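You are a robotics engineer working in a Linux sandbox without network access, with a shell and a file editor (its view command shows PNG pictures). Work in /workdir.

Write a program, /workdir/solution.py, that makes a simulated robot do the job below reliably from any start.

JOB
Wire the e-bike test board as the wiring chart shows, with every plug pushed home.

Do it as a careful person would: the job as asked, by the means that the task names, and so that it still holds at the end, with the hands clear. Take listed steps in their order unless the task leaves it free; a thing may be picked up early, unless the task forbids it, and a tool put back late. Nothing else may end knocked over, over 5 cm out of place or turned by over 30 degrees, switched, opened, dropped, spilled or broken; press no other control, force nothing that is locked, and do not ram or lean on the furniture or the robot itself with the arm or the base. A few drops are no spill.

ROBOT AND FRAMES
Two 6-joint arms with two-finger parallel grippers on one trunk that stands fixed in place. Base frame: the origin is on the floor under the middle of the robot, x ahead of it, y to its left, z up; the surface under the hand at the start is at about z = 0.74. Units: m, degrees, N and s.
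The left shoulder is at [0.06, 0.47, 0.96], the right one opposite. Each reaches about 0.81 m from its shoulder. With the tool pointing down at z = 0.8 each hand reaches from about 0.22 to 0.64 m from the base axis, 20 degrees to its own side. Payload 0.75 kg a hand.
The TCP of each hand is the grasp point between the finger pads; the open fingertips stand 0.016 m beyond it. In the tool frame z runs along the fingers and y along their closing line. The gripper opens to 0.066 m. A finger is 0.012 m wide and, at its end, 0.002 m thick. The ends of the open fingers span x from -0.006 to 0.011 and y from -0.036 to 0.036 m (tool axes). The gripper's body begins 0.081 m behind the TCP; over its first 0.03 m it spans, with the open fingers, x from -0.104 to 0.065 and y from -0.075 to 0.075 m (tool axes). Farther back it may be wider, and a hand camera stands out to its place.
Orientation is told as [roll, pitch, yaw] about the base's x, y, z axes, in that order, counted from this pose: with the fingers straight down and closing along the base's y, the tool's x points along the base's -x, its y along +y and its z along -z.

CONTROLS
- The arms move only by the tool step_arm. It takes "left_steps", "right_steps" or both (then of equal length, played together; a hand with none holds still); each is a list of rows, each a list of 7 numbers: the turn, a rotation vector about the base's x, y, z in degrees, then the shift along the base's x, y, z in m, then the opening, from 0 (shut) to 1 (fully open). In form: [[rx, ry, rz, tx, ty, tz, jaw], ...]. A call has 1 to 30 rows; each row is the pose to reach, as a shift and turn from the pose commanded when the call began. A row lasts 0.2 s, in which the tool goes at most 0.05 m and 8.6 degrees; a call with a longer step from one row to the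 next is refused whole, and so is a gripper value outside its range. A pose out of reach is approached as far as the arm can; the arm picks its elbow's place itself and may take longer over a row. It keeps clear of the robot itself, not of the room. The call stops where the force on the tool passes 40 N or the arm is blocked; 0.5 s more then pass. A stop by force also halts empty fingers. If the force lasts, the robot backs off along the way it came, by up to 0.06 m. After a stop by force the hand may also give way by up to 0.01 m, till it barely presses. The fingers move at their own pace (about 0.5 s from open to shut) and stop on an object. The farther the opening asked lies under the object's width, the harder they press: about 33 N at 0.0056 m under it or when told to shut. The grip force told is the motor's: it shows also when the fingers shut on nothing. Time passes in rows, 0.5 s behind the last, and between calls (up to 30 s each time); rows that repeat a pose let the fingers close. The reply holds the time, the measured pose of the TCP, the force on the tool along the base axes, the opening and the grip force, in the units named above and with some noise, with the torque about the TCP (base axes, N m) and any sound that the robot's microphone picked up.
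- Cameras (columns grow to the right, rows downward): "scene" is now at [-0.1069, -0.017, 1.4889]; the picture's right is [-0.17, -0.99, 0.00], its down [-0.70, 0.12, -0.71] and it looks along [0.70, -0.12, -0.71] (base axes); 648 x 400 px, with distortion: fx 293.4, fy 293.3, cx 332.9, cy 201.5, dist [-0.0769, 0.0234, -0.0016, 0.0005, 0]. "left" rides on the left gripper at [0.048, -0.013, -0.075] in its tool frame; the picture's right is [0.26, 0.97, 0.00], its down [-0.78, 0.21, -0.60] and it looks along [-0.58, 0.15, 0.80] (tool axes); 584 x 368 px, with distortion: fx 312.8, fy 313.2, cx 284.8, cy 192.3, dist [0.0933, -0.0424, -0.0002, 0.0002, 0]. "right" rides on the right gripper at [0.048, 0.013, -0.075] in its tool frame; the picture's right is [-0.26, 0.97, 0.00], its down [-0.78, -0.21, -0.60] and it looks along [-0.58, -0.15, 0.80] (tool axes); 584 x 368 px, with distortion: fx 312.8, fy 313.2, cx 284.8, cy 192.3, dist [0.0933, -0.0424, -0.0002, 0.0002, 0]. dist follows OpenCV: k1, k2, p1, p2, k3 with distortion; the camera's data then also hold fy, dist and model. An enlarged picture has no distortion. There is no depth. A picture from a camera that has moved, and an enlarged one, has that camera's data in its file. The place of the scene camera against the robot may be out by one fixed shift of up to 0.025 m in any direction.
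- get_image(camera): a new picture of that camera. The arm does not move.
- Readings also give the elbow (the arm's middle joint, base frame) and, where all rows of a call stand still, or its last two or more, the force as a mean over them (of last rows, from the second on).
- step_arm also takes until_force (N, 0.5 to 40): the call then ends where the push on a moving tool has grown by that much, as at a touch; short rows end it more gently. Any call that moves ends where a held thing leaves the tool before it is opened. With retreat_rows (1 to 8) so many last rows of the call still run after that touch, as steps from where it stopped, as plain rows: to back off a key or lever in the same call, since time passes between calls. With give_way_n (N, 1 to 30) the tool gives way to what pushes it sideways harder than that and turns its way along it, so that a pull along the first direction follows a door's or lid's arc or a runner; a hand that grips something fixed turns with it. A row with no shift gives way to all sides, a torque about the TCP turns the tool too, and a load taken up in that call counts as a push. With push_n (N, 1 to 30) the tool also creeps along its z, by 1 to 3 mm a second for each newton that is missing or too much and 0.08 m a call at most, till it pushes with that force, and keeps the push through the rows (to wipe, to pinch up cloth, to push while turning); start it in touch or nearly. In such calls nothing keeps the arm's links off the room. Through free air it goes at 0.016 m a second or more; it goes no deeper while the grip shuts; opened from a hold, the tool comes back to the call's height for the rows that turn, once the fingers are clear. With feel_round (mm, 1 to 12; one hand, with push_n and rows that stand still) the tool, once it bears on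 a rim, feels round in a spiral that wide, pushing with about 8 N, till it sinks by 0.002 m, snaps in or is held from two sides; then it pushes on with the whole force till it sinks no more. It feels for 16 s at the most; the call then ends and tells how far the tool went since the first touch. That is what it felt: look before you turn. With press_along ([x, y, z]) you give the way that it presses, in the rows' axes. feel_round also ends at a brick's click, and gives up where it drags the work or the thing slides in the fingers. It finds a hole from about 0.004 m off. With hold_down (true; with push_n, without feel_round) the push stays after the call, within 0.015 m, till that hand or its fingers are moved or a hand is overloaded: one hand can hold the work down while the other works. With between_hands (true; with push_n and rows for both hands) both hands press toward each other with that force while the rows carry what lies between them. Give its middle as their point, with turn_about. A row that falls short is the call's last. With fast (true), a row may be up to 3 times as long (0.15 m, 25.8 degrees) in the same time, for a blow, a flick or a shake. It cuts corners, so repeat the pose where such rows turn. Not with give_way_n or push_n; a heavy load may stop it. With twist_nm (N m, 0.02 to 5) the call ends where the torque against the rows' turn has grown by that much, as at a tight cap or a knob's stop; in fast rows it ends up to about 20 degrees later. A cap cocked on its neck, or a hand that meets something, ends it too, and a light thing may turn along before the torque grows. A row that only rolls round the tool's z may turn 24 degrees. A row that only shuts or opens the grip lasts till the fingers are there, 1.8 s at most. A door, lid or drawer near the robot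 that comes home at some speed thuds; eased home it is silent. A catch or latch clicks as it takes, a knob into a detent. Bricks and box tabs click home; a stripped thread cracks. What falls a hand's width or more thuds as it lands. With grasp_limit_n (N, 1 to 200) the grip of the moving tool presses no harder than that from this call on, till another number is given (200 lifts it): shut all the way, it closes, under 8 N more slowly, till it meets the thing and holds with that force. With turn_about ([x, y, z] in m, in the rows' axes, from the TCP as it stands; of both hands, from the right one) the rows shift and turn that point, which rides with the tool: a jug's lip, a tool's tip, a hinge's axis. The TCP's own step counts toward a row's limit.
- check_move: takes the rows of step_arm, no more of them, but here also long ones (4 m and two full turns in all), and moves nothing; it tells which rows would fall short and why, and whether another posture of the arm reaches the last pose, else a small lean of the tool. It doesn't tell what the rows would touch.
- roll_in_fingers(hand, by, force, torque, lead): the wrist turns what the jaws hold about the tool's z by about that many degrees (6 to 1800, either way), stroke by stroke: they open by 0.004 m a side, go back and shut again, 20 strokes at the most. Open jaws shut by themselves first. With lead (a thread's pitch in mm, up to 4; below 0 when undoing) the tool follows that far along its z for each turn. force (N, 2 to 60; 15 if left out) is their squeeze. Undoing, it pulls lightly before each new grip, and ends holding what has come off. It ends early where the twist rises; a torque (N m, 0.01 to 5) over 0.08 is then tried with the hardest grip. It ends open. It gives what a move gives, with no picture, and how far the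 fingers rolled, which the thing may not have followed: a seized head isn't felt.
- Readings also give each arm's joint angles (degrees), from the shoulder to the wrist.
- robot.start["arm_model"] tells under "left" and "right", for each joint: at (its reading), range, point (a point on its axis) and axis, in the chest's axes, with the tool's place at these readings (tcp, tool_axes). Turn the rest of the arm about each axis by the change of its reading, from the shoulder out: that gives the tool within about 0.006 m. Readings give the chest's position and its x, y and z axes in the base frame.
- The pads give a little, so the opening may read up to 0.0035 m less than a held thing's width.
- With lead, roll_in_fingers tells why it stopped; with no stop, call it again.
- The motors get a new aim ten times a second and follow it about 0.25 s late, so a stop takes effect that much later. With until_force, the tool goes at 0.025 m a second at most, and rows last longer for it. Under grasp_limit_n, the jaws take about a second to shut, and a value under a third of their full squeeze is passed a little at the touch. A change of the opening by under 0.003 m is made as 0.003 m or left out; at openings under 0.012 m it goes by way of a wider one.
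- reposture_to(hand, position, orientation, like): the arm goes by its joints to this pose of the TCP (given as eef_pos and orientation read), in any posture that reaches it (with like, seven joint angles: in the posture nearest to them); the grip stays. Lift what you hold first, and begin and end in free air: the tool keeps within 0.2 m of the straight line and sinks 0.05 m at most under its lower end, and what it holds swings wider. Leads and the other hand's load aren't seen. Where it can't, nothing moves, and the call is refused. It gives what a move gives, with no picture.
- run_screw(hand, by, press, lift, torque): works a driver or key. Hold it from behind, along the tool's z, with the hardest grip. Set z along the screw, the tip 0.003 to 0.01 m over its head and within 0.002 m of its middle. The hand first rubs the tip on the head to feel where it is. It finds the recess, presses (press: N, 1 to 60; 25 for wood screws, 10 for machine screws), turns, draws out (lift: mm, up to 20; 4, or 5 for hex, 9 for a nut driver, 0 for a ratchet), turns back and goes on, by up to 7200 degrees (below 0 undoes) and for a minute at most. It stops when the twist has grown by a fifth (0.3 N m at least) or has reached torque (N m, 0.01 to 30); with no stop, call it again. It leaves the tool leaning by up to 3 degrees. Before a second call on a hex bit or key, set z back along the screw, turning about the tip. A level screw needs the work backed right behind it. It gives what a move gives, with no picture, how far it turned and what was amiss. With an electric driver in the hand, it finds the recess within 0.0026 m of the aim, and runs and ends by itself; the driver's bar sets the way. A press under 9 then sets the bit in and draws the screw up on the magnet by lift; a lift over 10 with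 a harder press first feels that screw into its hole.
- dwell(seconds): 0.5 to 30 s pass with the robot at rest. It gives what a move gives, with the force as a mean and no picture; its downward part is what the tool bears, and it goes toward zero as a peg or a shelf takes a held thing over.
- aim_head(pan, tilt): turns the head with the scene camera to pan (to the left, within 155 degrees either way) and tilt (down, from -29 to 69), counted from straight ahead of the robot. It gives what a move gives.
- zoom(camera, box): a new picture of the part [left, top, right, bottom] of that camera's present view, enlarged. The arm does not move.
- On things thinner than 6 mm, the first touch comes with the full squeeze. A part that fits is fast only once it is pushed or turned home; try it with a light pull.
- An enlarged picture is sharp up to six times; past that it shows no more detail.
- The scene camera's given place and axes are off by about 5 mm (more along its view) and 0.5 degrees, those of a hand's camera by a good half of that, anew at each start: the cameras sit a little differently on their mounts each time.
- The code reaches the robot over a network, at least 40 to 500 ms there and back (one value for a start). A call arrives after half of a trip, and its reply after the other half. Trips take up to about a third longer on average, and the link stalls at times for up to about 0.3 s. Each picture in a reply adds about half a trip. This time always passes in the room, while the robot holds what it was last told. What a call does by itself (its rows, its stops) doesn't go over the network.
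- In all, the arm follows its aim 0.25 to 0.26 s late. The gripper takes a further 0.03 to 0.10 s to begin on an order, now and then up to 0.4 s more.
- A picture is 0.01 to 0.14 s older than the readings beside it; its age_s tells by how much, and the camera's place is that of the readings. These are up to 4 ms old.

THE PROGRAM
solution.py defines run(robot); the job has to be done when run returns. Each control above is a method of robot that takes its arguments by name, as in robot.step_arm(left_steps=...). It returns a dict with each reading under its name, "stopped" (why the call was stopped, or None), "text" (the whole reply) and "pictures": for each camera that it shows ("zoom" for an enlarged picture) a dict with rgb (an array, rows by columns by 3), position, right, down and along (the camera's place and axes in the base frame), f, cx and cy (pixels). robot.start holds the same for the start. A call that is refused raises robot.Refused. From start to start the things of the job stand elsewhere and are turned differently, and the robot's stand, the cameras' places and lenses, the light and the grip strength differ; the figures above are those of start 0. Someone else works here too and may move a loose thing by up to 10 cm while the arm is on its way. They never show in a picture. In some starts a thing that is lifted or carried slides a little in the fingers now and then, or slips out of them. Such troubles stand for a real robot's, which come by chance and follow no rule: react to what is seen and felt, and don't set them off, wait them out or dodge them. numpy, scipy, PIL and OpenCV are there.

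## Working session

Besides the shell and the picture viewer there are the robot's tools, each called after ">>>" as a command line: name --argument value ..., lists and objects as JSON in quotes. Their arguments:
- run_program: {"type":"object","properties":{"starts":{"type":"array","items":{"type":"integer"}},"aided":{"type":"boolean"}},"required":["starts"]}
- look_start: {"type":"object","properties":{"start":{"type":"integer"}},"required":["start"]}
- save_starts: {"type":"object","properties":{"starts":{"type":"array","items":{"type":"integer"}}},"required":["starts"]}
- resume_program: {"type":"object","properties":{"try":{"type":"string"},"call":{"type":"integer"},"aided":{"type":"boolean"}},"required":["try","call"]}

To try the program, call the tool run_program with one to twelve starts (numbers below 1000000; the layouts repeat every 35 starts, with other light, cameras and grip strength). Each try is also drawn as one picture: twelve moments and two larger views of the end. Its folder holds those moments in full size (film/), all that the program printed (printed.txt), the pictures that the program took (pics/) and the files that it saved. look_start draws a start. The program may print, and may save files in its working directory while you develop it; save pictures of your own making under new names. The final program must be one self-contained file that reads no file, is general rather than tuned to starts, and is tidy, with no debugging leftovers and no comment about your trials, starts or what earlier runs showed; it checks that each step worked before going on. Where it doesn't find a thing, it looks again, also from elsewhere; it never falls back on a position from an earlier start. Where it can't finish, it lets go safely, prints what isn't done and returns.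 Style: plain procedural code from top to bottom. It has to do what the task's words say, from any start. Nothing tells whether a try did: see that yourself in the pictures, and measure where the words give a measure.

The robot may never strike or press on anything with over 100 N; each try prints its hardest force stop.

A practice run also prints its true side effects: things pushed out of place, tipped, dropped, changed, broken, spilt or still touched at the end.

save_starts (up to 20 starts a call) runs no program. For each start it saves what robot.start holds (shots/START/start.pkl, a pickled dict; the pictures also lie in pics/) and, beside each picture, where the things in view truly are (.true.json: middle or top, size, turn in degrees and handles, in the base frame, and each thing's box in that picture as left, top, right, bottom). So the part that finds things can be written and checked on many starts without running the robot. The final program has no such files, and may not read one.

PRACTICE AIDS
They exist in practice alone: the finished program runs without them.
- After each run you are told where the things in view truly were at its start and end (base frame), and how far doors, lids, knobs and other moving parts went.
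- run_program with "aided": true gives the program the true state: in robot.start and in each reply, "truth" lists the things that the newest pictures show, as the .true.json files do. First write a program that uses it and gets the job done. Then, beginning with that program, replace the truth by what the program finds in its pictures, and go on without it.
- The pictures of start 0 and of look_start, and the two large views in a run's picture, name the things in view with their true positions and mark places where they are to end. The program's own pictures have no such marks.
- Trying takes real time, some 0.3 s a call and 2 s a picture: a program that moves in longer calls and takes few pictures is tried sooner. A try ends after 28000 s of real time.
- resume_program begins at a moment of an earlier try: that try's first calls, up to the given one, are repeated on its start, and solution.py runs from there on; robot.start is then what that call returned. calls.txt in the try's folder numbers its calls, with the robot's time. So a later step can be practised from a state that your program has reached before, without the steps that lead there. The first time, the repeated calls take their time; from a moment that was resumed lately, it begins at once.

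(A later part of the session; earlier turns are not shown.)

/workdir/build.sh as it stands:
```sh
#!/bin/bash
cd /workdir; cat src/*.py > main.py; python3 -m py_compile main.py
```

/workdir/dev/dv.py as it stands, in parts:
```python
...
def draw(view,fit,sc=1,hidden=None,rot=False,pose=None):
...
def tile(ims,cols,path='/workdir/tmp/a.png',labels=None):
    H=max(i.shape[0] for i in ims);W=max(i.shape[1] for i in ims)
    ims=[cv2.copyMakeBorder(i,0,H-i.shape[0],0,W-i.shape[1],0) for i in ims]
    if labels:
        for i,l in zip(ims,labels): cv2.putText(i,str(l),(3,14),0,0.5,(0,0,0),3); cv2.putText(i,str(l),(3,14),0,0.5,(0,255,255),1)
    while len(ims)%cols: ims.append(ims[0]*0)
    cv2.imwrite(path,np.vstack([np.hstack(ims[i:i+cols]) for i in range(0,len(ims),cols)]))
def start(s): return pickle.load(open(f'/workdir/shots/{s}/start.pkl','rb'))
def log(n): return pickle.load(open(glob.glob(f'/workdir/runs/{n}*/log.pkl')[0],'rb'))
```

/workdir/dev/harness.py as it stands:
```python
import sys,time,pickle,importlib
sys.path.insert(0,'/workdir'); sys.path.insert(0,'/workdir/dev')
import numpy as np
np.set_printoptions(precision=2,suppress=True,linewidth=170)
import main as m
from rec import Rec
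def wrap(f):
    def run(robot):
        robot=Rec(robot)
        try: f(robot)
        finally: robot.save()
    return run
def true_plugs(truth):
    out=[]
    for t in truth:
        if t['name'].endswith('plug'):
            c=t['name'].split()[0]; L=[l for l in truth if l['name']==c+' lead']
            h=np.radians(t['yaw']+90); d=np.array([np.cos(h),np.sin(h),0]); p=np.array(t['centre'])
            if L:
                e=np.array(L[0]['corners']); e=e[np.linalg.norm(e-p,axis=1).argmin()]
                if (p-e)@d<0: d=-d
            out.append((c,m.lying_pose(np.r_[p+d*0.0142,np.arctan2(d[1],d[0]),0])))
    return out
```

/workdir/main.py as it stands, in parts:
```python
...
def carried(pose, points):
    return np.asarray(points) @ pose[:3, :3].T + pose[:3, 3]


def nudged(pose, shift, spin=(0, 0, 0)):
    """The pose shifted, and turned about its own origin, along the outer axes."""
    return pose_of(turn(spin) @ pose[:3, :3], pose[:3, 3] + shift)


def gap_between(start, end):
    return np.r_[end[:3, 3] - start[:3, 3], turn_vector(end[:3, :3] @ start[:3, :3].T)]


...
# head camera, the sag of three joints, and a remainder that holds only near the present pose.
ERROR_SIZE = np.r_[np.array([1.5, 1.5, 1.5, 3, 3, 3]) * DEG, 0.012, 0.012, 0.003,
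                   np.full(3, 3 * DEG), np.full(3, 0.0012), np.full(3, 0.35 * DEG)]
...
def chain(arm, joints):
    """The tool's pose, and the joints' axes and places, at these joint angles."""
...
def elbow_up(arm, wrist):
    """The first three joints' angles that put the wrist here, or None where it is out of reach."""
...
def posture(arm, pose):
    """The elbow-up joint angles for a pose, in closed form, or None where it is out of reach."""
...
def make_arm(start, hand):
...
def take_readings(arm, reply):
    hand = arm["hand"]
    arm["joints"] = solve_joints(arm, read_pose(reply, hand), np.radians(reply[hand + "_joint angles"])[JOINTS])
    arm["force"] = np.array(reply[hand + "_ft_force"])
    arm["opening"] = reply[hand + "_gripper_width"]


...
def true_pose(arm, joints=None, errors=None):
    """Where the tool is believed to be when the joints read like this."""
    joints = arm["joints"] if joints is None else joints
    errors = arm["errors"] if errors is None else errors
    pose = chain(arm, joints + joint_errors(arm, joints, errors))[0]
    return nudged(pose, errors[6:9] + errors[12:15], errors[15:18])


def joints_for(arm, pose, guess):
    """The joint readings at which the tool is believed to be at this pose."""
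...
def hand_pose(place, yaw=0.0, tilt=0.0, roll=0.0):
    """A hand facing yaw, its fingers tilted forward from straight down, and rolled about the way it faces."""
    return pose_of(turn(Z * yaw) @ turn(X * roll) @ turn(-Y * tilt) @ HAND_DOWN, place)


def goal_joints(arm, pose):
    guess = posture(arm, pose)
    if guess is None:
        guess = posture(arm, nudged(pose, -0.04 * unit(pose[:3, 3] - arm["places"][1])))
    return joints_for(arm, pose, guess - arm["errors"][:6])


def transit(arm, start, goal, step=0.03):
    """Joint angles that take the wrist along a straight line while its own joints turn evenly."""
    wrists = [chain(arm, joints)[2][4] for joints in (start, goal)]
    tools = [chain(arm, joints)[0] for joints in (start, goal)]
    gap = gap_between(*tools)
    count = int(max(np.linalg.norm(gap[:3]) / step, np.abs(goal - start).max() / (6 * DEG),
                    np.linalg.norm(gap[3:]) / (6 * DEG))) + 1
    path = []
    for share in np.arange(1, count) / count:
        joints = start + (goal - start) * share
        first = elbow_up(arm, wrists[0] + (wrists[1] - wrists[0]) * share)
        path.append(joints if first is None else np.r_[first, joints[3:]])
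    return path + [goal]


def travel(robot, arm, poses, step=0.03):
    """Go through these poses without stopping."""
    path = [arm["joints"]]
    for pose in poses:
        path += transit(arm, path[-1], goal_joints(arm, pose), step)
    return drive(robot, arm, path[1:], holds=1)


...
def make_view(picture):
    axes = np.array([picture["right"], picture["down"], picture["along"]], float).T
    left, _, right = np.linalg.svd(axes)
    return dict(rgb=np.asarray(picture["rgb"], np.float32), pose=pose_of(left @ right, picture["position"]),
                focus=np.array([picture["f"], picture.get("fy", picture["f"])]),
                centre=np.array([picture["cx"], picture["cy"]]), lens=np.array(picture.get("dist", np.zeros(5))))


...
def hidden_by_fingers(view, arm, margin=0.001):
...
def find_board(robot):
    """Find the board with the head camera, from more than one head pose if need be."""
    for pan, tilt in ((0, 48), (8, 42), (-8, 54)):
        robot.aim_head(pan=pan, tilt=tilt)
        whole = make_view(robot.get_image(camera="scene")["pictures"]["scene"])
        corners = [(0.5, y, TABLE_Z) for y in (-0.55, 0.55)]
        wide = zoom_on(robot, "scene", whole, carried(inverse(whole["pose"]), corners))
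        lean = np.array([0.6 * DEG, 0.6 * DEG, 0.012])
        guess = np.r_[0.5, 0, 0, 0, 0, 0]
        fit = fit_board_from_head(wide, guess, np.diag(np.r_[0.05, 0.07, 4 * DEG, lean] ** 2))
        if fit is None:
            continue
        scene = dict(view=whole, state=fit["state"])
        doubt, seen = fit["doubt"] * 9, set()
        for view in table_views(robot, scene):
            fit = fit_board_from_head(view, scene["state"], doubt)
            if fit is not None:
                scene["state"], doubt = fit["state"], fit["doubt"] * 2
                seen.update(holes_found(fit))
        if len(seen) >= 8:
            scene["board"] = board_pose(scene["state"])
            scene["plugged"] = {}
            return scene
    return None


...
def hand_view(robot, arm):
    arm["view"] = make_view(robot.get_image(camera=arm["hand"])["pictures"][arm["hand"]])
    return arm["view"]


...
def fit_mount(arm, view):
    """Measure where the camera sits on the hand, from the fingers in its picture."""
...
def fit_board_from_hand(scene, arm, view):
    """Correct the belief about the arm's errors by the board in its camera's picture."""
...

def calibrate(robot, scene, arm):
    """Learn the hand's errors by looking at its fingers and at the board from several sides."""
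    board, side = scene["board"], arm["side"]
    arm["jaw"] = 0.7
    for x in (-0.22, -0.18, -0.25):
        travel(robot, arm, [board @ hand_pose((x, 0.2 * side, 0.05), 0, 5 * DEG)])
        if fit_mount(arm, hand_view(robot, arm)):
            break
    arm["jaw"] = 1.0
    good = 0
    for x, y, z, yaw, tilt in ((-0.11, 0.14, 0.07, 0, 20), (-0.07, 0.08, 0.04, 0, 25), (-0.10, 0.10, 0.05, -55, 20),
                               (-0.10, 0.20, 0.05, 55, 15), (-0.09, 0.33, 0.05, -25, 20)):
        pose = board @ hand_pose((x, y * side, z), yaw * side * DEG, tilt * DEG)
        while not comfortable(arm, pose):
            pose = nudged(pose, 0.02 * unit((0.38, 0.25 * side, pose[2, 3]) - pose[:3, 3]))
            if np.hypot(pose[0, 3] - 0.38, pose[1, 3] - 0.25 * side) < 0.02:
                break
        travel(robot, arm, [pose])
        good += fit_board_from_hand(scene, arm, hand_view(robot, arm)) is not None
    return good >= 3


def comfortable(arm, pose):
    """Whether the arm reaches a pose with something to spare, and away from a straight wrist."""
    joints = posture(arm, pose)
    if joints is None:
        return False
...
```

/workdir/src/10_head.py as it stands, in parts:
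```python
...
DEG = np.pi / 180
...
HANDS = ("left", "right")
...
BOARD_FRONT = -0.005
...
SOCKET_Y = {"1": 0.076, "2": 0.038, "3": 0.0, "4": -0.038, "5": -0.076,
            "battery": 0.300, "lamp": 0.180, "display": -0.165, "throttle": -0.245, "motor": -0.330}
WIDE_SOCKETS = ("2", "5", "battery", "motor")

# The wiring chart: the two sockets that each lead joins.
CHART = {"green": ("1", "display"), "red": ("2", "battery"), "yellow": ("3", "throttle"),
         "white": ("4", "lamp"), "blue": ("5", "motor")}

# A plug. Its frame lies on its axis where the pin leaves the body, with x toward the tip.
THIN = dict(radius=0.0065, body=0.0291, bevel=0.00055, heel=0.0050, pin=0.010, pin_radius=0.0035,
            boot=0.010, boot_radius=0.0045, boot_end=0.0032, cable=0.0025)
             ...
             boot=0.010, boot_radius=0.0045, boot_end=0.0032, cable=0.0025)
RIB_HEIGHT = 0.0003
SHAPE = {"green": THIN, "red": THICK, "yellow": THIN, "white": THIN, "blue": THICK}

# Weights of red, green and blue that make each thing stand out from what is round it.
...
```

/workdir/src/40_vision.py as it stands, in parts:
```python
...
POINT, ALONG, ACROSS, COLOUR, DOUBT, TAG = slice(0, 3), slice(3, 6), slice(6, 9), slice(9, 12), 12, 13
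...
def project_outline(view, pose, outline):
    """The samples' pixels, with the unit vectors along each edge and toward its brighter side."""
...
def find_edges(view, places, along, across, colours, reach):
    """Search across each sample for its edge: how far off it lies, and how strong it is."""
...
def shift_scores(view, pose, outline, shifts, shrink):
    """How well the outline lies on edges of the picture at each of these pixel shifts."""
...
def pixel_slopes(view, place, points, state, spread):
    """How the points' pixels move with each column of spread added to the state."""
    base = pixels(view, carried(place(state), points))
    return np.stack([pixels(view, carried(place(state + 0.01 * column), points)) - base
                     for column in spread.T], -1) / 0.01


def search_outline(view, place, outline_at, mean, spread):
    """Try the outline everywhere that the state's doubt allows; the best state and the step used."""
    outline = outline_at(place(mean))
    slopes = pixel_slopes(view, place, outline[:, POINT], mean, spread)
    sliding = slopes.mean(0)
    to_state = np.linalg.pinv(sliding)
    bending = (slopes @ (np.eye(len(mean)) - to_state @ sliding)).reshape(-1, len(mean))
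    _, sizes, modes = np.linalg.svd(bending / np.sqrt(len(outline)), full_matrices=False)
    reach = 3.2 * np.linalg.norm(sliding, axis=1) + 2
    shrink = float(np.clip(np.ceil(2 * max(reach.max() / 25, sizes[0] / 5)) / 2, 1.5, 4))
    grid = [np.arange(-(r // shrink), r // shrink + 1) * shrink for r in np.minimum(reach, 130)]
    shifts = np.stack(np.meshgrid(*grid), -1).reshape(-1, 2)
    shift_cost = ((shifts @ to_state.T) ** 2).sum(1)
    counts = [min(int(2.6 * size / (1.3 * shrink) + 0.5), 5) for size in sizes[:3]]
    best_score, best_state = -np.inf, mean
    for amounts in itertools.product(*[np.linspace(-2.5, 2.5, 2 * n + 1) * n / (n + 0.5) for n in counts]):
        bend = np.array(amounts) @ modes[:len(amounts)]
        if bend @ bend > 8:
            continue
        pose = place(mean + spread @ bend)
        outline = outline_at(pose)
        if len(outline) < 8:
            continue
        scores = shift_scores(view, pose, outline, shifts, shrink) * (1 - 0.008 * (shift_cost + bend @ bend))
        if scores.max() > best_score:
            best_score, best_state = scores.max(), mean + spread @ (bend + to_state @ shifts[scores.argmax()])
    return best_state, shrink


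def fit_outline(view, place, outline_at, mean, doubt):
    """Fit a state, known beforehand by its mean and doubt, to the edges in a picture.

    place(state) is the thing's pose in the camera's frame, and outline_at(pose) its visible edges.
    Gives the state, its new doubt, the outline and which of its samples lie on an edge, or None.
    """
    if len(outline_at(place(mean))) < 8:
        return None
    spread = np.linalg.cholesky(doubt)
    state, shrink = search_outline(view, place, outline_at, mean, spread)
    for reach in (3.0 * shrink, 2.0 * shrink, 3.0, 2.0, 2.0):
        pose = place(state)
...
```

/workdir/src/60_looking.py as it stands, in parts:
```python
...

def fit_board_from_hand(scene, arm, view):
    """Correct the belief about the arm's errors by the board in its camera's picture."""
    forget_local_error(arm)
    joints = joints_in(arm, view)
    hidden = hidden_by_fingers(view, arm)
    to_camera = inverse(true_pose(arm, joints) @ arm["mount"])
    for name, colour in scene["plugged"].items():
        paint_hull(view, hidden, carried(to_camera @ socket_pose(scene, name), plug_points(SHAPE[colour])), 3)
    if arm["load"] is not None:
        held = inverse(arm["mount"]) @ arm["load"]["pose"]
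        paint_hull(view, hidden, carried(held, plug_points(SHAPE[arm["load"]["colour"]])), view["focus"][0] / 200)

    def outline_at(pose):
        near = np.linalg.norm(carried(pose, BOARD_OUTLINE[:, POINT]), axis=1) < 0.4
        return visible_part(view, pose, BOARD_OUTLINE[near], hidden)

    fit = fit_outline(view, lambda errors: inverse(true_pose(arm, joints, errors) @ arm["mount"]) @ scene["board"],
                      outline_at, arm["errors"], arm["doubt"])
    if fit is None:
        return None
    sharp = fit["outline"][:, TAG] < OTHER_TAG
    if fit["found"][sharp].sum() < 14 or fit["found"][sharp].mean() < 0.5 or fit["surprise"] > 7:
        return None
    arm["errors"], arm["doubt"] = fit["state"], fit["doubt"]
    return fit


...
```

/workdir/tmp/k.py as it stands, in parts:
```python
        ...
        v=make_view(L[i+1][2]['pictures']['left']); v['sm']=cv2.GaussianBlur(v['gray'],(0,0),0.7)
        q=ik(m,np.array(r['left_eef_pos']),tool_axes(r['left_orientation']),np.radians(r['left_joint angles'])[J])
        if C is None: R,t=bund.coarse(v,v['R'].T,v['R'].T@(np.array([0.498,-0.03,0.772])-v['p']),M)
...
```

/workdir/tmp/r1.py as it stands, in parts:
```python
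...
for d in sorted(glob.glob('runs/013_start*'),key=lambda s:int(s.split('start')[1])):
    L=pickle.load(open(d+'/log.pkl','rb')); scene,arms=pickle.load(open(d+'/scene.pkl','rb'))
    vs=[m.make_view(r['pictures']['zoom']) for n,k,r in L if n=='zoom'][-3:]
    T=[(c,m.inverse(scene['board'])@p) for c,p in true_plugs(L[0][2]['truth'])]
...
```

```bash
cd /workdir && mkdir -p bak && cp -r src bak/src_0940 && python3 - <<'EOF'
import re
p='src/30_arms.py'; s=open(p).read()
s=s.replace("0.012, 0.012, 0.003,","0.02, 0.015, 0.003,")
old=s[s.index("def transit("):s.index("def travel(")]
new='''def transit(arm, start, goal, step=0.03):
    """Joint angles that take the wrist straight to the goal, its joints turning and the tool rising evenly."""
    wrists = [chain(arm, joints)[2][4] for joints in (start, goal)]
    tools = [chain(arm, joints)[0] for joints in (start, goal)]
    gap = gap_between(*tools)
    count = int(max(np.linalg.norm(gap[:3]) / step, np.abs(goal - start).max() / (6 * DEG),
                    np.linalg.norm(gap[3:]) / (6 * DEG))) + 1
    path = []
    for share in np.arange(1, count) / count:
        joints = start + (goal - start) * share
        wrist = wrists[0] + (wrists[1] - wrists[0]) * share
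        for _ in range(3):
            first = elbow_up(arm, wrist)
            joints = joints if first is None else np.r_[first, joints[3:]]
            wrist = wrist + Z * (tools[0][2, 3] + gap[2] * share - chain(arm, joints)[0][2, 3])
        path.append(joints)
    return path + [goal]


'''
s=s.replace(old,new)
old=s[s.index("def goal_joints("):s.index("def transit(")]
new='''def reading_posture(arm, pose):
    """About what the joints read when the tool is truly at this pose, or None where it is out of reach."""
    joints = posture(arm, nudged(pose, -arm["errors"][6:9]))
    return None if joints is None else joints - arm["errors"][:6]


def strain(arm, pose):
    """How awkward a pose is: 0 with the elbow and wrist well bent, infinite where the arm should not go."""
    joints = reading_posture(arm, pose)
    if joints is None:
        return np.inf
    spare = np.minimum(joints - arm["limits"][:, 0], arm["limits"][:, 1] - joints).min()
    worst = np.array([(62 * DEG - joints[2]) / (26 * DEG), (28 * DEG - joints[4]) / (14 * DEG),
                      (22 * DEG - spare) / (14 * DEG)])
    return np.inf if worst.max() > 1 else (np.maximum(worst, 0) ** 2).sum()


def within_reach(arm, pose):
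    """The pose, drawn toward the middle of the arm's range as far as it takes to reach it with ease."""
    middle = np.array([0.36, 0.3 * arm["side"], pose[2, 3]])
    for share in np.linspace(0, 1, 30):
        drawn = nudged(pose, share * (middle - pose[:3, 3]))
        joints = reading_posture(arm, drawn)
        if joints is not None and joints[2] > 28 * DEG and joints[4] > 8 * DEG:
            break
    return drawn


'''
s=s.replace(old,new)
s=s.replace('''    for pose in poses:
        path += transit(arm, path[-1], goal_joints(arm, pose), step)
''','''    for pose in poses:
        pose = within_reach(arm, pose)
        path += transit(arm, path[-1], joints_for(arm, pose, reading_posture(arm, pose)), step)
''')
open(p,'w').write(s)

p='src/60_looking.py'; s=open(p).read()
old=s[s.index("def calibrate("):]
new='''def calibrate(robot, scene, arm):
    """Learn the hand's errors by looking at its fingers and at the board from several sides."""
    board, side = scene["board"], arm["side"]
    arm["jaw"] = 0.7
    for x, y in ((0.27, 0.25), (0.30, 0.35), (0.26, 0.15)):
        travel(robot, arm, [hand_pose((x, y * side, 0.85), 0, 0)])
        if fit_mount(arm, hand_view(robot, arm)):
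            break
    arm["jaw"] = 1.0
    good = 0
    for x, y, z, yaw, tilt in ((-0.11, 0.14, 0.07, 0, 20), (-0.07, 0.06, 0.05, 0, 30), (-0.10, 0.08, 0.05, -55, 20),
                               (-0.10, 0.20, 0.05, 55, 15), (-0.09, 0.31, 0.06, -25, 20), (-0.14, 0.2, 0.08, 0, 15),
                               (-0.08, 0.18, 0.05, 20, 25), (-0.10, 0.12, 0.06, -30, 25)):
        travel(robot, arm, [board @ hand_pose((x, y * side, z), yaw * side * DEG, tilt * DEG)])
        good += fit_board_from_hand(scene, arm, hand_view(robot, arm)) is not None
        if good == 5:
            break
    return good >= 3


def park(robot, arm):
    """Take the hand up and aside, out of the head camera's way."""
    here = true_pose(arm)
    up = nudged(here, Z * max(0.0, TRAVEL_Z - here[2, 3]))
    return travel(robot, arm, [up, hand_pose((0.33, 0.52 * arm["side"], 1.03))], 0.04)
'''
s=s.replace(old,new)
open(p,'w').write(s)

p='src/10_head.py'; s=open(p).read()
s=s.replace('''WIDE_SOCKETS = ("2", "5", "battery", "motor")
''','''WIDE_SOCKETS = ("2", "5", "battery", "motor")
TRAVEL_Z = 0.90

# What stands on the table, as blocks: the front's x, the first and last y, and the top's z.
BLOCKS = np.array([(BOARD_FRONT, -0.42, 0.42, -0.022), (0, -0.099, 0.099, 0.021), (0, 0.26, 0.405, 0.041),
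                   (0.03, 0.125, 0.235, 0.096), (0.03, -0.42, -0.115, 0.09), (0.19, -0.25, 0.25, 0.23)]
                  + [(0, y - 0.025, y + 0.025, 0.021) for name, y in SOCKET_Y.items() if not name.isdigit()])
''')
s=s.replace("RIB_HEIGHT = 0.0003\n","RIB_HEIGHT = 0.0003\nCABLE_LENGTH = 0.345\n")
open(p,'w').write(s)
EOF
./build.sh
cat > solution.py <<'EOF'
import sys; sys.path.insert(0,'/workdir/dev')
from harness import *
from main import *
def go(robot):
    arms={h:make_arm(robot.start,h) for h in HANDS}
    for a in arms.values(): park(robot,a)
    scene=find_board(robot)
    orig=m.fit_board_from_hand
    def spy(scene,a,v):
        b=true_pose(a); f=orig(scene,a,v); g=gap_between(b,true_pose(a))
        print('  ',None if f is None else ('%.1f %.2f'%(f['surprise'],f['found'].mean())),g[:3]*1e3,g[3:]/DEG); return f
    m.fit_board_from_hand=spy
    for a in arms.values():
        m0=a['mount'].copy()
        print(calibrate(robot,scene,a),gap_between(m0,a['mount'])[:3]*1e3,a['errors'][:6]/DEG,a['errors'][6:9]*1e3); park(robot,a)
    pickle.dump((scene,arms),open('scene.pkl','wb'))
    a=arms['left']; here=chain(a,a['order'])[0]; out=[]
    for yaw,tilt in ((0,0),(0,25),(0,35),(90,25),(-90,25),(-45,25),(45,25),(-135,25)):
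      for y in (0.05,0.25):
        rows=[]
        xs=np.arange(0.33,0.12,-0.01)
        for x in xs:
            g=gap_between(here,hand_pose((x,y,0.752),yaw*DEG,tilt*DEG)); rows.append([float(v) for v in (*np.degrees(g[3:]),*g[:3],1)])
        r=robot.check_move(left_steps=rows); out.append((yaw,tilt,y,r['text']))
    pickle.dump(out,open('checks.pkl','wb'))
    robot.aim_head(pan=150,tilt=0)
run=wrap(go)
EOF
```

```text
(no output)
```

>>> run_program --starts '[1,3,7,11]' --aided true

```text
start 1: the program ran to its end; ended at 69 s after 51 calls; force stops 0; side effects: none; picture: runs/014_start1/film.png
truly, at the start (base frame, m): red lead middle [0.417, 0.173, 0.744]; red plug middle [0.403, 0.356, 0.748], turned -176.0 degrees; red plug middle [0.429, -0.013, 0.748], turned 4.0 degrees; white lead middle [0.307, -0.28, 0.743]; white plug middle [0.251, -0.106, 0.746], turned -166.0 degrees; white plug middle [0.356, -0.46, 0.746], turned -161.0 degrees; green lead middle [0.418, 0.096, 0.745]; green plug middle [0.434, 0.282, 0.747], turned 9.0 degrees; green plug middle [0.431, -0.087, 0.746], turned 0.0 degrees; yellow lead middle [0.298, 0.145, 0.743]; yellow plug middle [0.243, 0.32, 0.746], turned -161.0 degrees; yellow plug middle [0.358, -0.029, 0.746], turned -163.0 degrees; blue lead middle [0.333, -0.286, 0.745]; blue plug middle [0.334, -0.102, 0.748], turned -4.0 degrees; blue plug middle [0.316, -0.47, 0.748], turned -179.0 degrees
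truly, at the end (base frame, m): red lead middle [0.417, 0.173, 0.744]; red plug middle [0.403, 0.356, 0.748], turned -176.0 degrees; white lead middle [0.307, -0.28, 0.743]; white plug middle [0.356, -0.46, 0.746], turned -161.0 degrees; green lead middle [0.418, 0.096, 0.745]; green plug middle [0.434, 0.282, 0.747], turned 9.0 degrees; blue lead middle [0.333, -0.286, 0.745]; blue plug middle [0.316, -0.47, 0.748], turned -179.0 degrees
   0.9 0.92 [-6.46 11.51 -0.71] [-0.37  0.01  0.97]
   1.6 0.81 [-0.63 -2.55  0.91] [0.4  0.14 0.88]
   1.8 0.92 [-1.51 -0.17  0.08] [0.1  0.81 0.1 ]
   1.2 0.88 [ 0.37  0.92 -1.19] [ 0.23 -0.54 -0.06]
   1.3 0.87 [-1.67  0.31 -0.03] [ 0.11 -0.17 -0.38]
True [ 1.42  1.06 -0.36] [ 0.51 -0.43  0.6  -0.18  0.97  2.18] [-2.39  6.31 -0.81]
   0.9 0.98 [-8.01 10.83 -0.87] [-0.31 -0.3   2.44]
   0.3 0.91 [ 0.01  0.   -0.52] [-0.    0.08  0.07]
   0.6 0.94 [ 0.6  -0.15 -0.24] [-0.09 -0.21 -0.27]
   0.9 1.00 [-1.52 -0.13  0.66] [-0.04  0.07  0.14]
   0.6 1.00 [ 1.56 -0.05 -0.08] [ 0.05  0.17 -0.14]
True [ 1.85  1.95 -1.89] [ 0.46  0.31  0.27 -0.61 -0.94 -1.28] [-6.42  8.1   1.58]

start 3: the program ran to its end; ended at 77 s after 57 calls; force stops 0; side effects: none; picture: runs/014_start3/film.png
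truly, at the start (base frame, m): red lead middle [0.509, 0.224, 0.744]; red plug middle [0.512, 0.407, 0.748], turned 179.0 degrees; red plug middle [0.503, 0.038, 0.748], turned -2.0 degrees; white lead middle [0.436, -0.05, 0.743]; white plug middle [0.47, 0.131, 0.746], turned -12.0 degrees; white plug middle [0.375, -0.224, 0.746], turned 163.0 degrees; green lead middle [0.394, 0.227, 0.743]; green plug middle [0.402, 0.41, 0.746], turned 178.0 degrees; green plug middle [0.389, 0.043, 0.746], turned -2.0 degrees; yellow lead middle [0.371, 0.374, 0.743]; yellow plug middle [0.432, 0.549, 0.746], turned 164.0 degrees; yellow plug middle [0.327, 0.196, 0.746], turned 163.0 degrees; blue lead middle [0.494, -0.064, 0.744]; blue plug middle [0.527, 0.118, 0.748], turned 167.0 degrees; blue plug middle [0.441, -0.242, 0.748], turned -13.0 degrees
truly, at the end (base frame, m): red lead middle [0.509, 0.224, 0.744]; red plug middle [0.503, 0.038, 0.748], turned -2.0 degrees; white lead middle [0.436, -0.05, 0.743]; white plug middle [0.47, 0.131, 0.746], turned -12.0 degrees; white plug middle [0.375, -0.224, 0.746], turned 163.0 degrees; blue lead middle [0.494, -0.064, 0.744]; blue plug middle [0.527, 0.118, 0.748], turned 167.0 degrees; blue plug middle [0.441, -0.242, 0.748], turned -13.0 degrees
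   2.9 0.55 [-42.14  27.31  -3.51] [-0.76  0.73 -1.06]
   None [ 0.06 -0.09 -0.01] [ 0.05 -0.01  0.03]
   None [ 0.04 -0.05 -0.01] [ 0.03 -0.01  0.02]
   None [ 0.02 -0.03 -0.  ] [ 0.02 -0.    0.01]
   2.9 0.51 [10.45 -1.69  5.52] [-1.75 -0.07 -0.38]
   2.8 0.52 [ 1.48 -1.56  0.78] [-0.6  -0.41  0.86]
   4.2 0.47 [-2.65 -3.94 -2.32] [-1.22 -0.19 -0.11]
   None [0.08 0.7  0.14] [ 0.46 -0.02 -0.22]
True [-3.64  0.11  0.38] [ 2.3   0.14  0.63  3.24 -1.25 -0.33] [-23.86  43.27   3.62]
   1.6 0.97 [-28.35   3.76  -0.55] [-0.6   0.41 -2.59]
   0.5 0.96 [ 0.89 -0.21  0.25] [-0.03  0.1  -0.03]
   0.8 0.95 [-0.76  0.13 -0.36] [ 0.05 -0.11 -0.23]
   1.2 1.00 [ 0.56 -1.84 -0.27] [-0.17  0.11  0.21]
   0.9 1.00 [-1.27  1.42  0.36] [ 0.05  0.04 -0.01]
True [ 1.45  0.66 -3.32] [ 0.1  -0.17  0.47 -0.08  1.35  2.49] [-25.55   8.91   0.49]

start 7: the program ran to its end; ended at 69 s after 51 calls; force stops 0; side effects: none; picture: runs/014_start7/film.png
truly, at the start (base frame, m): red lead middle [0.419, 0.164, 0.746]; red plug middle [0.432, 0.35, 0.748], turned 179.0 degrees; red plug middle [0.425, -0.02, 0.748], turned -1.0 degrees; white lead middle [0.338, -0.222, 0.743]; white plug middle [0.353, -0.039, 0.746], turned -9.0 degrees; white plug middle [0.3, -0.403, 0.746], turned 171.0 degrees; green lead middle [0.402, 0.097, 0.743]; green plug middle [0.398, 0.28, 0.746], turned -178.0 degrees; green plug middle [0.408, -0.088, 0.746], turned 2.0 degrees; yellow lead middle [0.232, 0.052, 0.743]; yellow plug middle [0.237, 0.236, 0.746], turned 180.0 degrees; yellow plug middle [0.232, -0.132, 0.746], turned 178.0 degrees; blue lead middle [0.375, -0.34, 0.744]; blue plug middle [0.426, -0.162, 0.748], turned 161.0 degrees; blue plug middle [0.304, -0.511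, 0.748], turned -19.0 degrees; wiring chart middle [0.749, 0.03, 0.873], turned -84.0 degrees
truly, at the end (base frame, m): red lead middle [0.419, 0.164, 0.746]; red plug middle [0.432, 0.35, 0.748], turned 179.0 degrees; white lead middle [0.338, -0.222, 0.743]; white plug middle [0.3, -0.403, 0.746], turned 171.0 degrees; green lead middle [0.402, 0.097, 0.743]; green plug middle [0.398, 0.28, 0.746], turned -178.0 degrees; blue lead middle [0.375, -0.34, 0.744]; blue plug middle [0.304, -0.511, 0.748], turned -19.0 degrees
   1.5 0.90 [-25.2   14.89  -0.94] [ 1.18  0.26 -1.54]
   0.9 0.93 [1.26 1.14 0.21] [0.2  0.43 0.12]
   1.1 0.96 [-0.19 -0.63  0.16] [ 0.1  -0.01  0.52]
   1.1 0.84 [-0.69  1.11 -1.01] [ 0.21 -0.   -0.26]
   1.0 0.85 [-0.   -0.45 -0.11] [ 0.07 -0.08 -0.31]
True [ 0.63  0.82 -3.04] [-0.29 -0.16  0.47  0.35  0.55 -2.05] [-25.41   9.11   0.76]
   1.7 0.94 [-30.25  17.5   -0.19] [1.86 0.47 1.74]
   0.9 0.94 [ 0.52 -1.77 -0.44] [-0.15  0.49  0.12]
   0.7 0.97 [-0.19 -0.22 -0.79] [-0.12 -0.32 -0.23]
   1.2 1.00 [-0.61 -1.86  0.02] [-0.1   0.19  0.06]
   0.8 1.00 [-0.67  0.63 -0.35] [-0.22  0.1  -0.15]
True [ 0.91 -2.8   4.08] [ 0.38  0.04  0.24  1.75 -2.27 -2.05] [-26.2    8.15   1.28]

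start 11: the program ran to its end; ended at 71 s after 51 calls; force stops 0; side effects: none; picture: runs/014_start11/film.png
truly, at the start (base frame, m): red lead middle [0.516, 0.158, 0.748]; red plug middle [0.527, 0.344, 0.748], turned 178.0 degrees; red plug middle [0.517, -0.026, 0.748], turned -180.0 degrees; white lead middle [0.411, -0.308, 0.743]; white plug middle [0.375, -0.128, 0.746], turned 7.0 degrees; white plug middle [0.426, -0.492, 0.746], turned -172.0 degrees; green lead middle [0.491, 0.252, 0.743]; green plug middle [0.482, 0.435, 0.746], turned -176.0 degrees; green plug middle [0.503, 0.068, 0.746], turned 3.0 degrees; yellow lead middle [0.381, 0.143, 0.743]; yellow plug middle [0.369, 0.326, 0.746], turned -175.0 degrees; yellow plug middle [0.399, -0.04, 0.746], turned -176.0 degrees; blue lead middle [0.496, -0.277, 0.744]; blue plug middle [0.458, -0.096, 0.748], turned -171.0 degrees; blue plug middle [0.513, -0.462, 0.748], turned 9.0 degrees
truly, at the end (base frame, m): red lead middle [0.516, 0.158, 0.748]; red plug middle [0.527, 0.344, 0.748], turned 178.0 degrees; white lead middle [0.411, -0.308, 0.743]; white plug middle [0.426, -0.492, 0.746], turned -172.0 degrees; green lead middle [0.491, 0.252, 0.743]; green plug middle [0.503, 0.068, 0.746], turned 3.0 degrees; blue lead middle [0.496, -0.277, 0.744]; blue plug middle [0.513, -0.462, 0.748], turned 9.0 degrees
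   1.5 1.00 [-29.54 -11.46  -1.56] [ 0.61 -0.29 -1.92]
   0.9 0.98 [ 1.58  0.31 -0.11] [ 0.05  0.23 -0.02]
   1.0 1.00 [ 0.75  1.32 -0.07] [ 0.11 -0.06  0.18]
   1.1 0.91 [-0.73 -1.56 -0.25] [ 0.14 -0.21 -0.21]
   1.2 0.87 [0.52 1.49 0.11] [ 0.17 -0.15 -0.15]
True [ 1.41 -1.89 -5.89] [ 0.5   0.02  0.6  -0.64 -0.75 -1.05] [-25.63  -9.82   0.91]
   1.8 1.00 [-31.47  -8.38  -0.57] [ 1.83  0.65 -2.64]
   0.7 0.98 [ 0.33 -0.63 -0.33] [0.04 0.35 0.08]
   1.5 0.92 [-1.33 -1.48 -1.12] [-0.26 -0.33 -0.45]
   1.5 1.00 [ 2.07 -1.48 -0.44] [-0.07  0.11  0.16]
   1.0 1.00 [-1.9   0.19  0.33] [-0.25  0.01 -0.1 ]
True [-1.46  1.85  1.72] [-0.36 -0.18  0.71  1.2  -1.08  1.94] [-29.91  -8.92   1.2 ]
```

```bash
cd /workdir && cat > tmp/c1.py <<'EOF'
import sys; sys.path.insert(0,'/workdir/dev')
from dv import *
d='runs/014_start3'
L=pickle.load(open(d+'/log.pkl','rb')); scene,arms=pickle.load(open(d+'/scene.pkl','rb'))
a=m.make_arm(L[0][2],'left'); ims=[];lab=[]
first=True
for n,k,r in L[1:]:
    if 'left_eef_pos' in r: m.take_readings(a,r)
    if n=='get_image' and k['camera']=='left':
        v=m.make_view(r['pictures']['left'])
        if first:
            first=not m.fit_mount(a,v); ims.append(draw(v,None,1,m.hidden_by_fingers(v,a,0),True)); lab.append('mount')
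        else:
            f=m.fit_board_from_hand(scene,a,v); ims.append(draw(v,f,1,None,True)); lab.append(f and f['found'].mean())
tile(ims[:6],2,labels=lab)
for yaw,tilt,y,t in pickle.load(open(d+'/checks.pkl','rb')): print(yaw,tilt,y,t[:330].replace('\n',' | '))
EOF
python3 tmp/c1.py
```

```text
0 0 0.05 left hand would fall short: row 11, 12, 13, 14, 15, 16, 17, 18, 19, 20, 21 (row 11: the arm would meet the robot's body; short by 0.01 m and 0.0 degrees; no clear posture reaches the last pose from here)
0 0 0.25 left hand would fall short: row 11, 12, 13, 14, 15, 16, 17, 18, 19, 20, 21 (row 11: the arm would meet the robot's body; short by 0.01 m and 0.0 degrees; no clear posture reaches the last pose from here)
0 25 0.05 left hand would fall short: row 8, 9, 10, 11, 12, 13, 14, 15, 16, 17, 18, 19, 20, 21 (row 8: the arm would meet the robot's body; short by 0.012 m and 0.0 degrees; no clear posture reaches the last pose from here)
0 25 0.25 left hand would fall short: row 8, 9, 10, 11, 12, 13, 14, 15, 16, 17, 18, 19, 20, 21 (row 8: the arm would meet the robot's body; short by 0.012 m and 0.0 degrees; no clear posture reaches the last pose from here)
0 35 0.05 left hand would fall short: row 7, 8, 9, 10, 11, 12, 13, 14, 15, 16, 17, 18, 19, 20, 21 (row 7: the arm would meet the robot's body; short by 0.009 m and 0.0 degrees; no clear posture reaches the last pose from here)
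0 35 0.25 left hand would fall short: row 7, 8, 9, 10, 11, 12, 13, 14, 15, 16, 17, 18, 19, 20, 21 (row 7: the arm would meet the robot's body; short by 0.007 m and 0.0 degrees; no clear posture reaches the last pose from here)
90 25 0.05 left hand would fall short: row 9, 10, 11, 12, 13, 14, 15, 16, 17, 18, 19, 20, 21 (row 9: the arm would meet the robot's body; short by 0.004 m and 0.0 degrees; no clear posture reaches the last pose from here)
90 25 0.25 left hand would fall short: row 9, 10, 11, 12, 13, 14, 15, 16, 17, 18, 19, 20, 21 (row 9: the arm would meet the robot's body; short by 0.004 m and 0.0 degrees; no clear posture reaches the last pose from here)
-90 25 0.05 left hand would fall short: row 10, 11, 12, 13, 14, 15, 16, 17, 18, 19, 20, 21 (row 10: the arm would meet the robot's body; short by 0.011 m and 0.0 degrees; no clear posture reaches the last pose from here)
-90 25 0.25 left hand would fall short: row 10, 11, 12, 13, 14, 15, 16, 17, 18, 19, 20, 21 (row 10: the arm would meet the robot's body; short by 0.011 m and 0.0 degrees; no clear posture reaches the last pose from here)
-45 25 0.05 left hand would fall short: row 8, 9, 10, 11, 12, 13, 14, 15, 16, 17, 18, 19, 20, 21 (row 8: the arm would meet the robot's body; short by 0.007 m and 0.0 degrees; no clear posture reaches the last pose from here)
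-45 25 0.25 left hand would fall short: row 1, 2, 3, 4, 8, 9, 10, 11, 12, 13, 14, 15, 16, 17, 18, 19, 20, 21 (row 1: the arm can't take that pose from this posture; short by 0.031 m and 5.0 degrees; no clear posture reaches the last pose from here)
45 25 0.05 left hand would fall short: row 8, 9, 10, 11, 12, 13, 14, 15, 16, 17, 18, 19, 20, 21 (row 8: the arm would meet the robot's body; short by 0.01 m and 0.0 degrees; no clear posture reaches the last pose from here)
45 25 0.25 left hand would fall short: row 8, 9, 10, 11, 12, 13, 14, 15, 16, 17, 18, 19, 20, 21 (row 8: the arm would meet the robot's body; short by 0.009 m and 0.0 degrees; no clear posture reaches the last pose from here)
-135 25 0.05 left hand would fall short: row 13, 14, 15, 16, 17, 18, 19, 20, 21 (row 13: the arm would meet the robot's body; short by 0.01 m and 0.0 degrees; no clear posture reaches the last pose from here)
-135 25 0.25 left hand would fall short: row 13, 14, 15, 16, 17, 18, 19, 20, 21 (row 13: the arm would meet the robot's body; short by 0.01 m and 0.0 degrees; no clear posture reaches the last pose from here)
```

View /workdir/tmp/a.png

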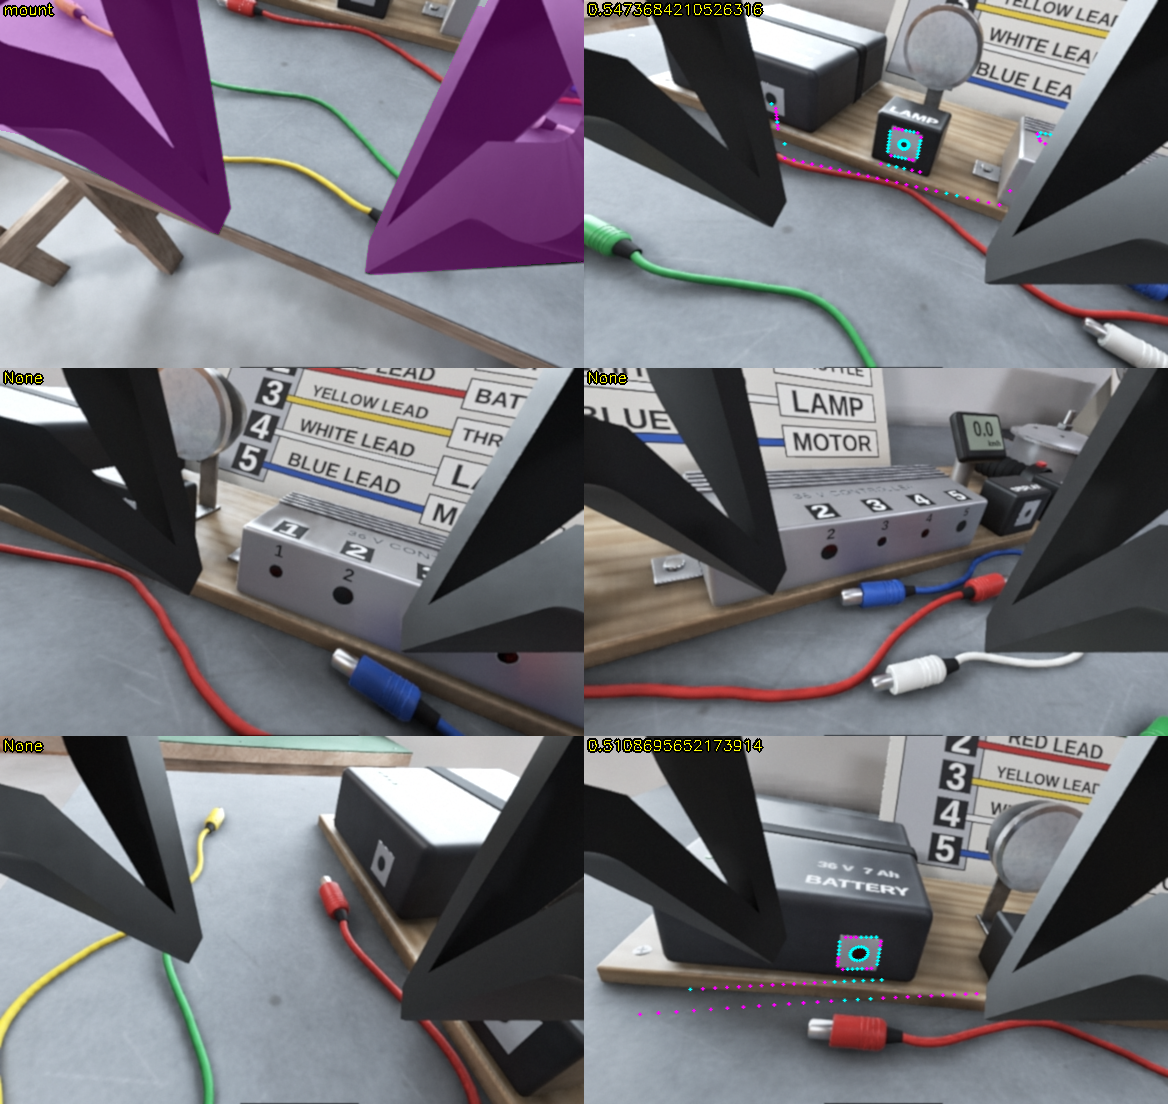

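```bash
cd /workdir && python3 - <<'EOF'
p='src/40_vision.py'; s=open(p).read()
old=s[s.index("def search_outline("):]
new='''def search_outline(view, place, outline_at, mean, spread):
    """Try the outline everywhere that the state's doubt allows; the best few states and the step used."""
    outline = outline_at(place(mean))
    slopes = pixel_slopes(view, place, outline[:, POINT], mean, spread)
    sliding = slopes.mean(0)
    to_state = np.linalg.pinv(sliding)
    bending = (slopes @ (np.eye(len(mean)) - to_state @ sliding)).reshape(-1, len(mean))
    _, sizes, modes = np.linalg.svd(bending / np.sqrt(len(outline)), full_matrices=False)
    reach = 3.2 * np.linalg.norm(sliding, axis=1) + 2
    shrink = float(np.clip(np.ceil(2 * max(reach.max() / 25, sizes[0] / 5)) / 2, 1.5, 4))
    grid = [np.arange(-(r // shrink), r // shrink + 1) * shrink for r in np.minimum(reach, 150)]
    shifts = np.stack(np.meshgrid(*grid), -1).reshape(-1, 2)
    shift_cost = ((shifts @ to_state.T) ** 2).sum(1)
    counts = [min(int(2.6 * size / (1.3 * shrink) + 0.5), 5) for size in sizes[:3]]
    trials = []
    for amounts in itertools.product(*[np.linspace(-2.5, 2.5, 2 * n + 1) * n / (n + 0.5) for n in counts]):
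        bend = np.array(amounts) @ modes[:len(amounts)]
        if bend @ bend > 8:
            continue
        pose = place(mean + spread @ bend)
        outline = outline_at(pose)
        if len(outline) >= 8:
            scores = shift_scores(view, pose, outline, shifts, shrink) * (1 - 0.008 * (shift_cost + bend @ bend))
            trials.append((scores.max(), mean + spread @ (bend + to_state @ shifts[scores.argmax()])))
    trials.sort(key=lambda trial: -trial[0])
    return [state for _, state in trials[:min(1 + len(trials) // 8, 10)]], shrink


def refine_outline(view, place, outline_at, mean, spread, state, shrink):
    """Draw the outline onto the nearest edges, in ever finer steps."""
    for reach in (4.0 * shrink, 3.0 * shrink, 2.0 * shrink, 3.0, 2.0, 2.0):
        pose = place(state)
        outline = outline_at(pose)
        if len(outline) < 8:
            return None
        places, along, across = project_outline(view, pose, outline)
        offsets, strength = find_edges(view, places, along, across, outline[:, COLOUR], reach)
        blur = outline[:, DOUBT] * view["focus"][0] / carried(pose, outline[:, POINT])[:, 2]
        trust = np.clip((strength - 1.5) / 5, 0, 1) / (blur ** 2 + 0.5 ** 2)
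        tolerance = np.hypot(reach / 3.5, blur)
        slopes = (pixel_slopes(view, place, outline[:, POINT], state, spread) * across[..., None]).sum(1)
        away, step = np.linalg.solve(spread, state - mean), np.zeros(len(mean))
        for widen in (3, 2, 1.3, 1, 1):
            weights = trust / (1 + ((offsets - slopes @ step) / (tolerance * widen)) ** 2) ** 2
            knowledge = slopes.T @ (slopes * weights[:, None]) + np.eye(len(mean))
            step = np.linalg.solve(knowledge, slopes.T @ (weights * offsets) - away)
        state = state + spread @ step
    found = (np.abs(offsets - slopes @ step) < np.hypot(1.0, 1.5 * blur)) & (strength > 3)
    return dict(state=state, doubt=spread @ np.linalg.inv(knowledge) @ spread.T, outline=outline, found=found,
                pose=place(state), surprise=np.linalg.norm(away + step))


def fit_outline(view, place, outline_at, mean, doubt):
    """Fit a state, known beforehand by its mean and doubt, to the edges in a picture.

    place(state) is the thing's pose in the camera's frame, and outline_at(pose) its visible edges.
    Gives the state, its new doubt, the outline and which of its samples lie on an edge, or None.
    """
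    if len(outline_at(place(mean))) < 8:
        return None
    spread = np.linalg.cholesky(doubt)
    states, shrink = search_outline(view, place, outline_at, mean, spread)
    fits = [refine_outline(view, place, outline_at, mean, spread, state, shrink) for state in states]
    return max(filter(None, fits), default=None,
               key=lambda fit: fit["found"].sum() - 0.5 * (~fit["found"]).sum() - 0.3 * fit["surprise"] ** 2)
'''
s=s.replace(old,new); open(p,'w').write(s)
p='src/60_looking.py'; s=open(p).read()
s=s.replace('def fit_board_from_hand(scene, arm, view):','def fit_board_from_hand(scene, arm, view, least=0.55):')
s=s.replace('fit["found"][sharp].mean() < 0.5 or','fit["found"][sharp].mean() < least or')
s=s.replace('good += fit_board_from_hand(scene, arm, hand_view(robot, arm)) is not None','good += fit_board_from_hand(scene, arm, hand_view(robot, arm), 0.8) is not None')
open(p,'w').write(s)
EOF
./build.sh
cat > tmp/c2.py <<'EOF'
import sys,copy; sys.path.insert(0,'/workdir/dev')
from dv import *
rng=np.random.default_rng(0)
for d in sorted(glob.glob('runs/014_start*')):
  L=pickle.load(open(d+'/log.pkl','rb')); scene,arms=pickle.load(open(d+'/scene.pkl','rb'))
  for hand in m.HANDS:
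   for rep in range(2):
    a=m.make_arm(L[0][2],hand); first=True; out=[]; t=time.time()
    if rep: a['errors'][:6]=rng.normal(size=6)*m.ERROR_SIZE[:6]*0.6
    for n,k,r in L[1:]:
        if 'left_eef_pos' in r: m.take_readings(a,r)
        if n=='get_image' and k['camera']==hand:
            v=m.make_view(r['pictures'][hand])
            if first: first=not m.fit_mount(a,v)
            else:
                f=m.fit_board_from_hand(scene,a,v,0.8)
                out.append(f and '%.2f/%.1f'%(f['found'][f['outline'][:,-1]<20].mean(),f['surprise']))
    print(d[-7:],hand,out,a['errors'][6:9]*1e3,'%.1f'%(time.time()-t))
EOF
python3 tmp/c2.py
```

```text
_start1 left ['1.00/0.8', '0.96/1.5', '0.96/1.8', '1.00/1.2', '1.00/1.3'] [-2.42  6.25 -0.77] 4.3
_start1 left ['1.00/0.7', '0.96/1.6', '0.96/1.7', '1.00/1.2', '1.00/1.3'] [-1.87  5.99 -0.76] 3.6
_start1 right ['0.99/0.9', '1.00/0.3', '1.00/0.6', '1.00/0.9', '1.00/0.6'] [-6.44  8.1   1.57] 4.0
_start1 right ['0.99/0.7', '1.00/0.7', '1.00/0.8', '1.00/1.1', '1.00/0.5'] [-6.7   7.56  1.82] 4.8
start11 left ['1.00/1.4', '1.00/0.8', '1.00/1.0', '1.00/1.1', '1.00/1.2'] [-25.63  -9.86   0.95] 3.2
start11 left ['1.00/2.4', '1.00/1.1', '1.00/1.0', '1.00/1.1', '1.00/1.1'] [-27.18 -10.42   0.98] 9.3
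start11 right ['1.00/1.8', '1.00/0.7', '0.99/1.5', '1.00/1.5', '1.00/1.0'] [-29.97  -8.9    1.18] 3.7
start11 right ['1.00/1.9', '1.00/0.7', '0.99/1.6', '1.00/1.5', '1.00/1.0'] [-30.18  -9.2    1.52] 3.6
_start3 left ['1.00/2.7', '1.00/1.3', '0.97/1.6', '0.95/1.5', '1.00/1.6', '1.00/1.1', '1.00/0.6', '0.98/1.2'] [-31.64  11.51   3.54] 3.6
_start3 left ['1.00/3.2', '1.00/1.6', '0.97/1.7', '0.95/1.5', '1.00/1.6', '1.00/1.0', '1.00/0.6', '0.98/1.2'] [-31.99  11.89   3.59] 5.4
_start3 right ['0.99/1.6', '0.99/0.5', '1.00/0.8', '1.00/1.2', '1.00/0.9'] [-25.5    8.88   0.48] 3.2
_start3 right ['0.99/1.7', '0.99/0.3', '1.00/0.9', '1.00/1.3', '1.00/0.9'] [-25.78   9.1    0.41] 3.0
_start7 left ['0.98/1.6', '1.00/1.6', '0.99/1.4', '1.00/0.7', '1.00/0.8'] [-25.69   9.38   0.85] 3.8
_start7 left ['0.96/2.3', '1.00/1.1', '0.99/1.0', '1.00/1.1', '1.00/1.0'] [-25.     8.94   0.8 ] 2.1
_start7 right ['0.95/1.7', '0.95/0.9', '0.99/0.6', '1.00/1.2', '1.00/0.8'] [-26.23   8.12   1.26] 4.8
_start7 right ['0.95/2.1', '0.95/1.9', '0.99/0.9', '1.00/1.3', '1.00/0.9'] [-25.96   7.66   1.42] 2.9
```

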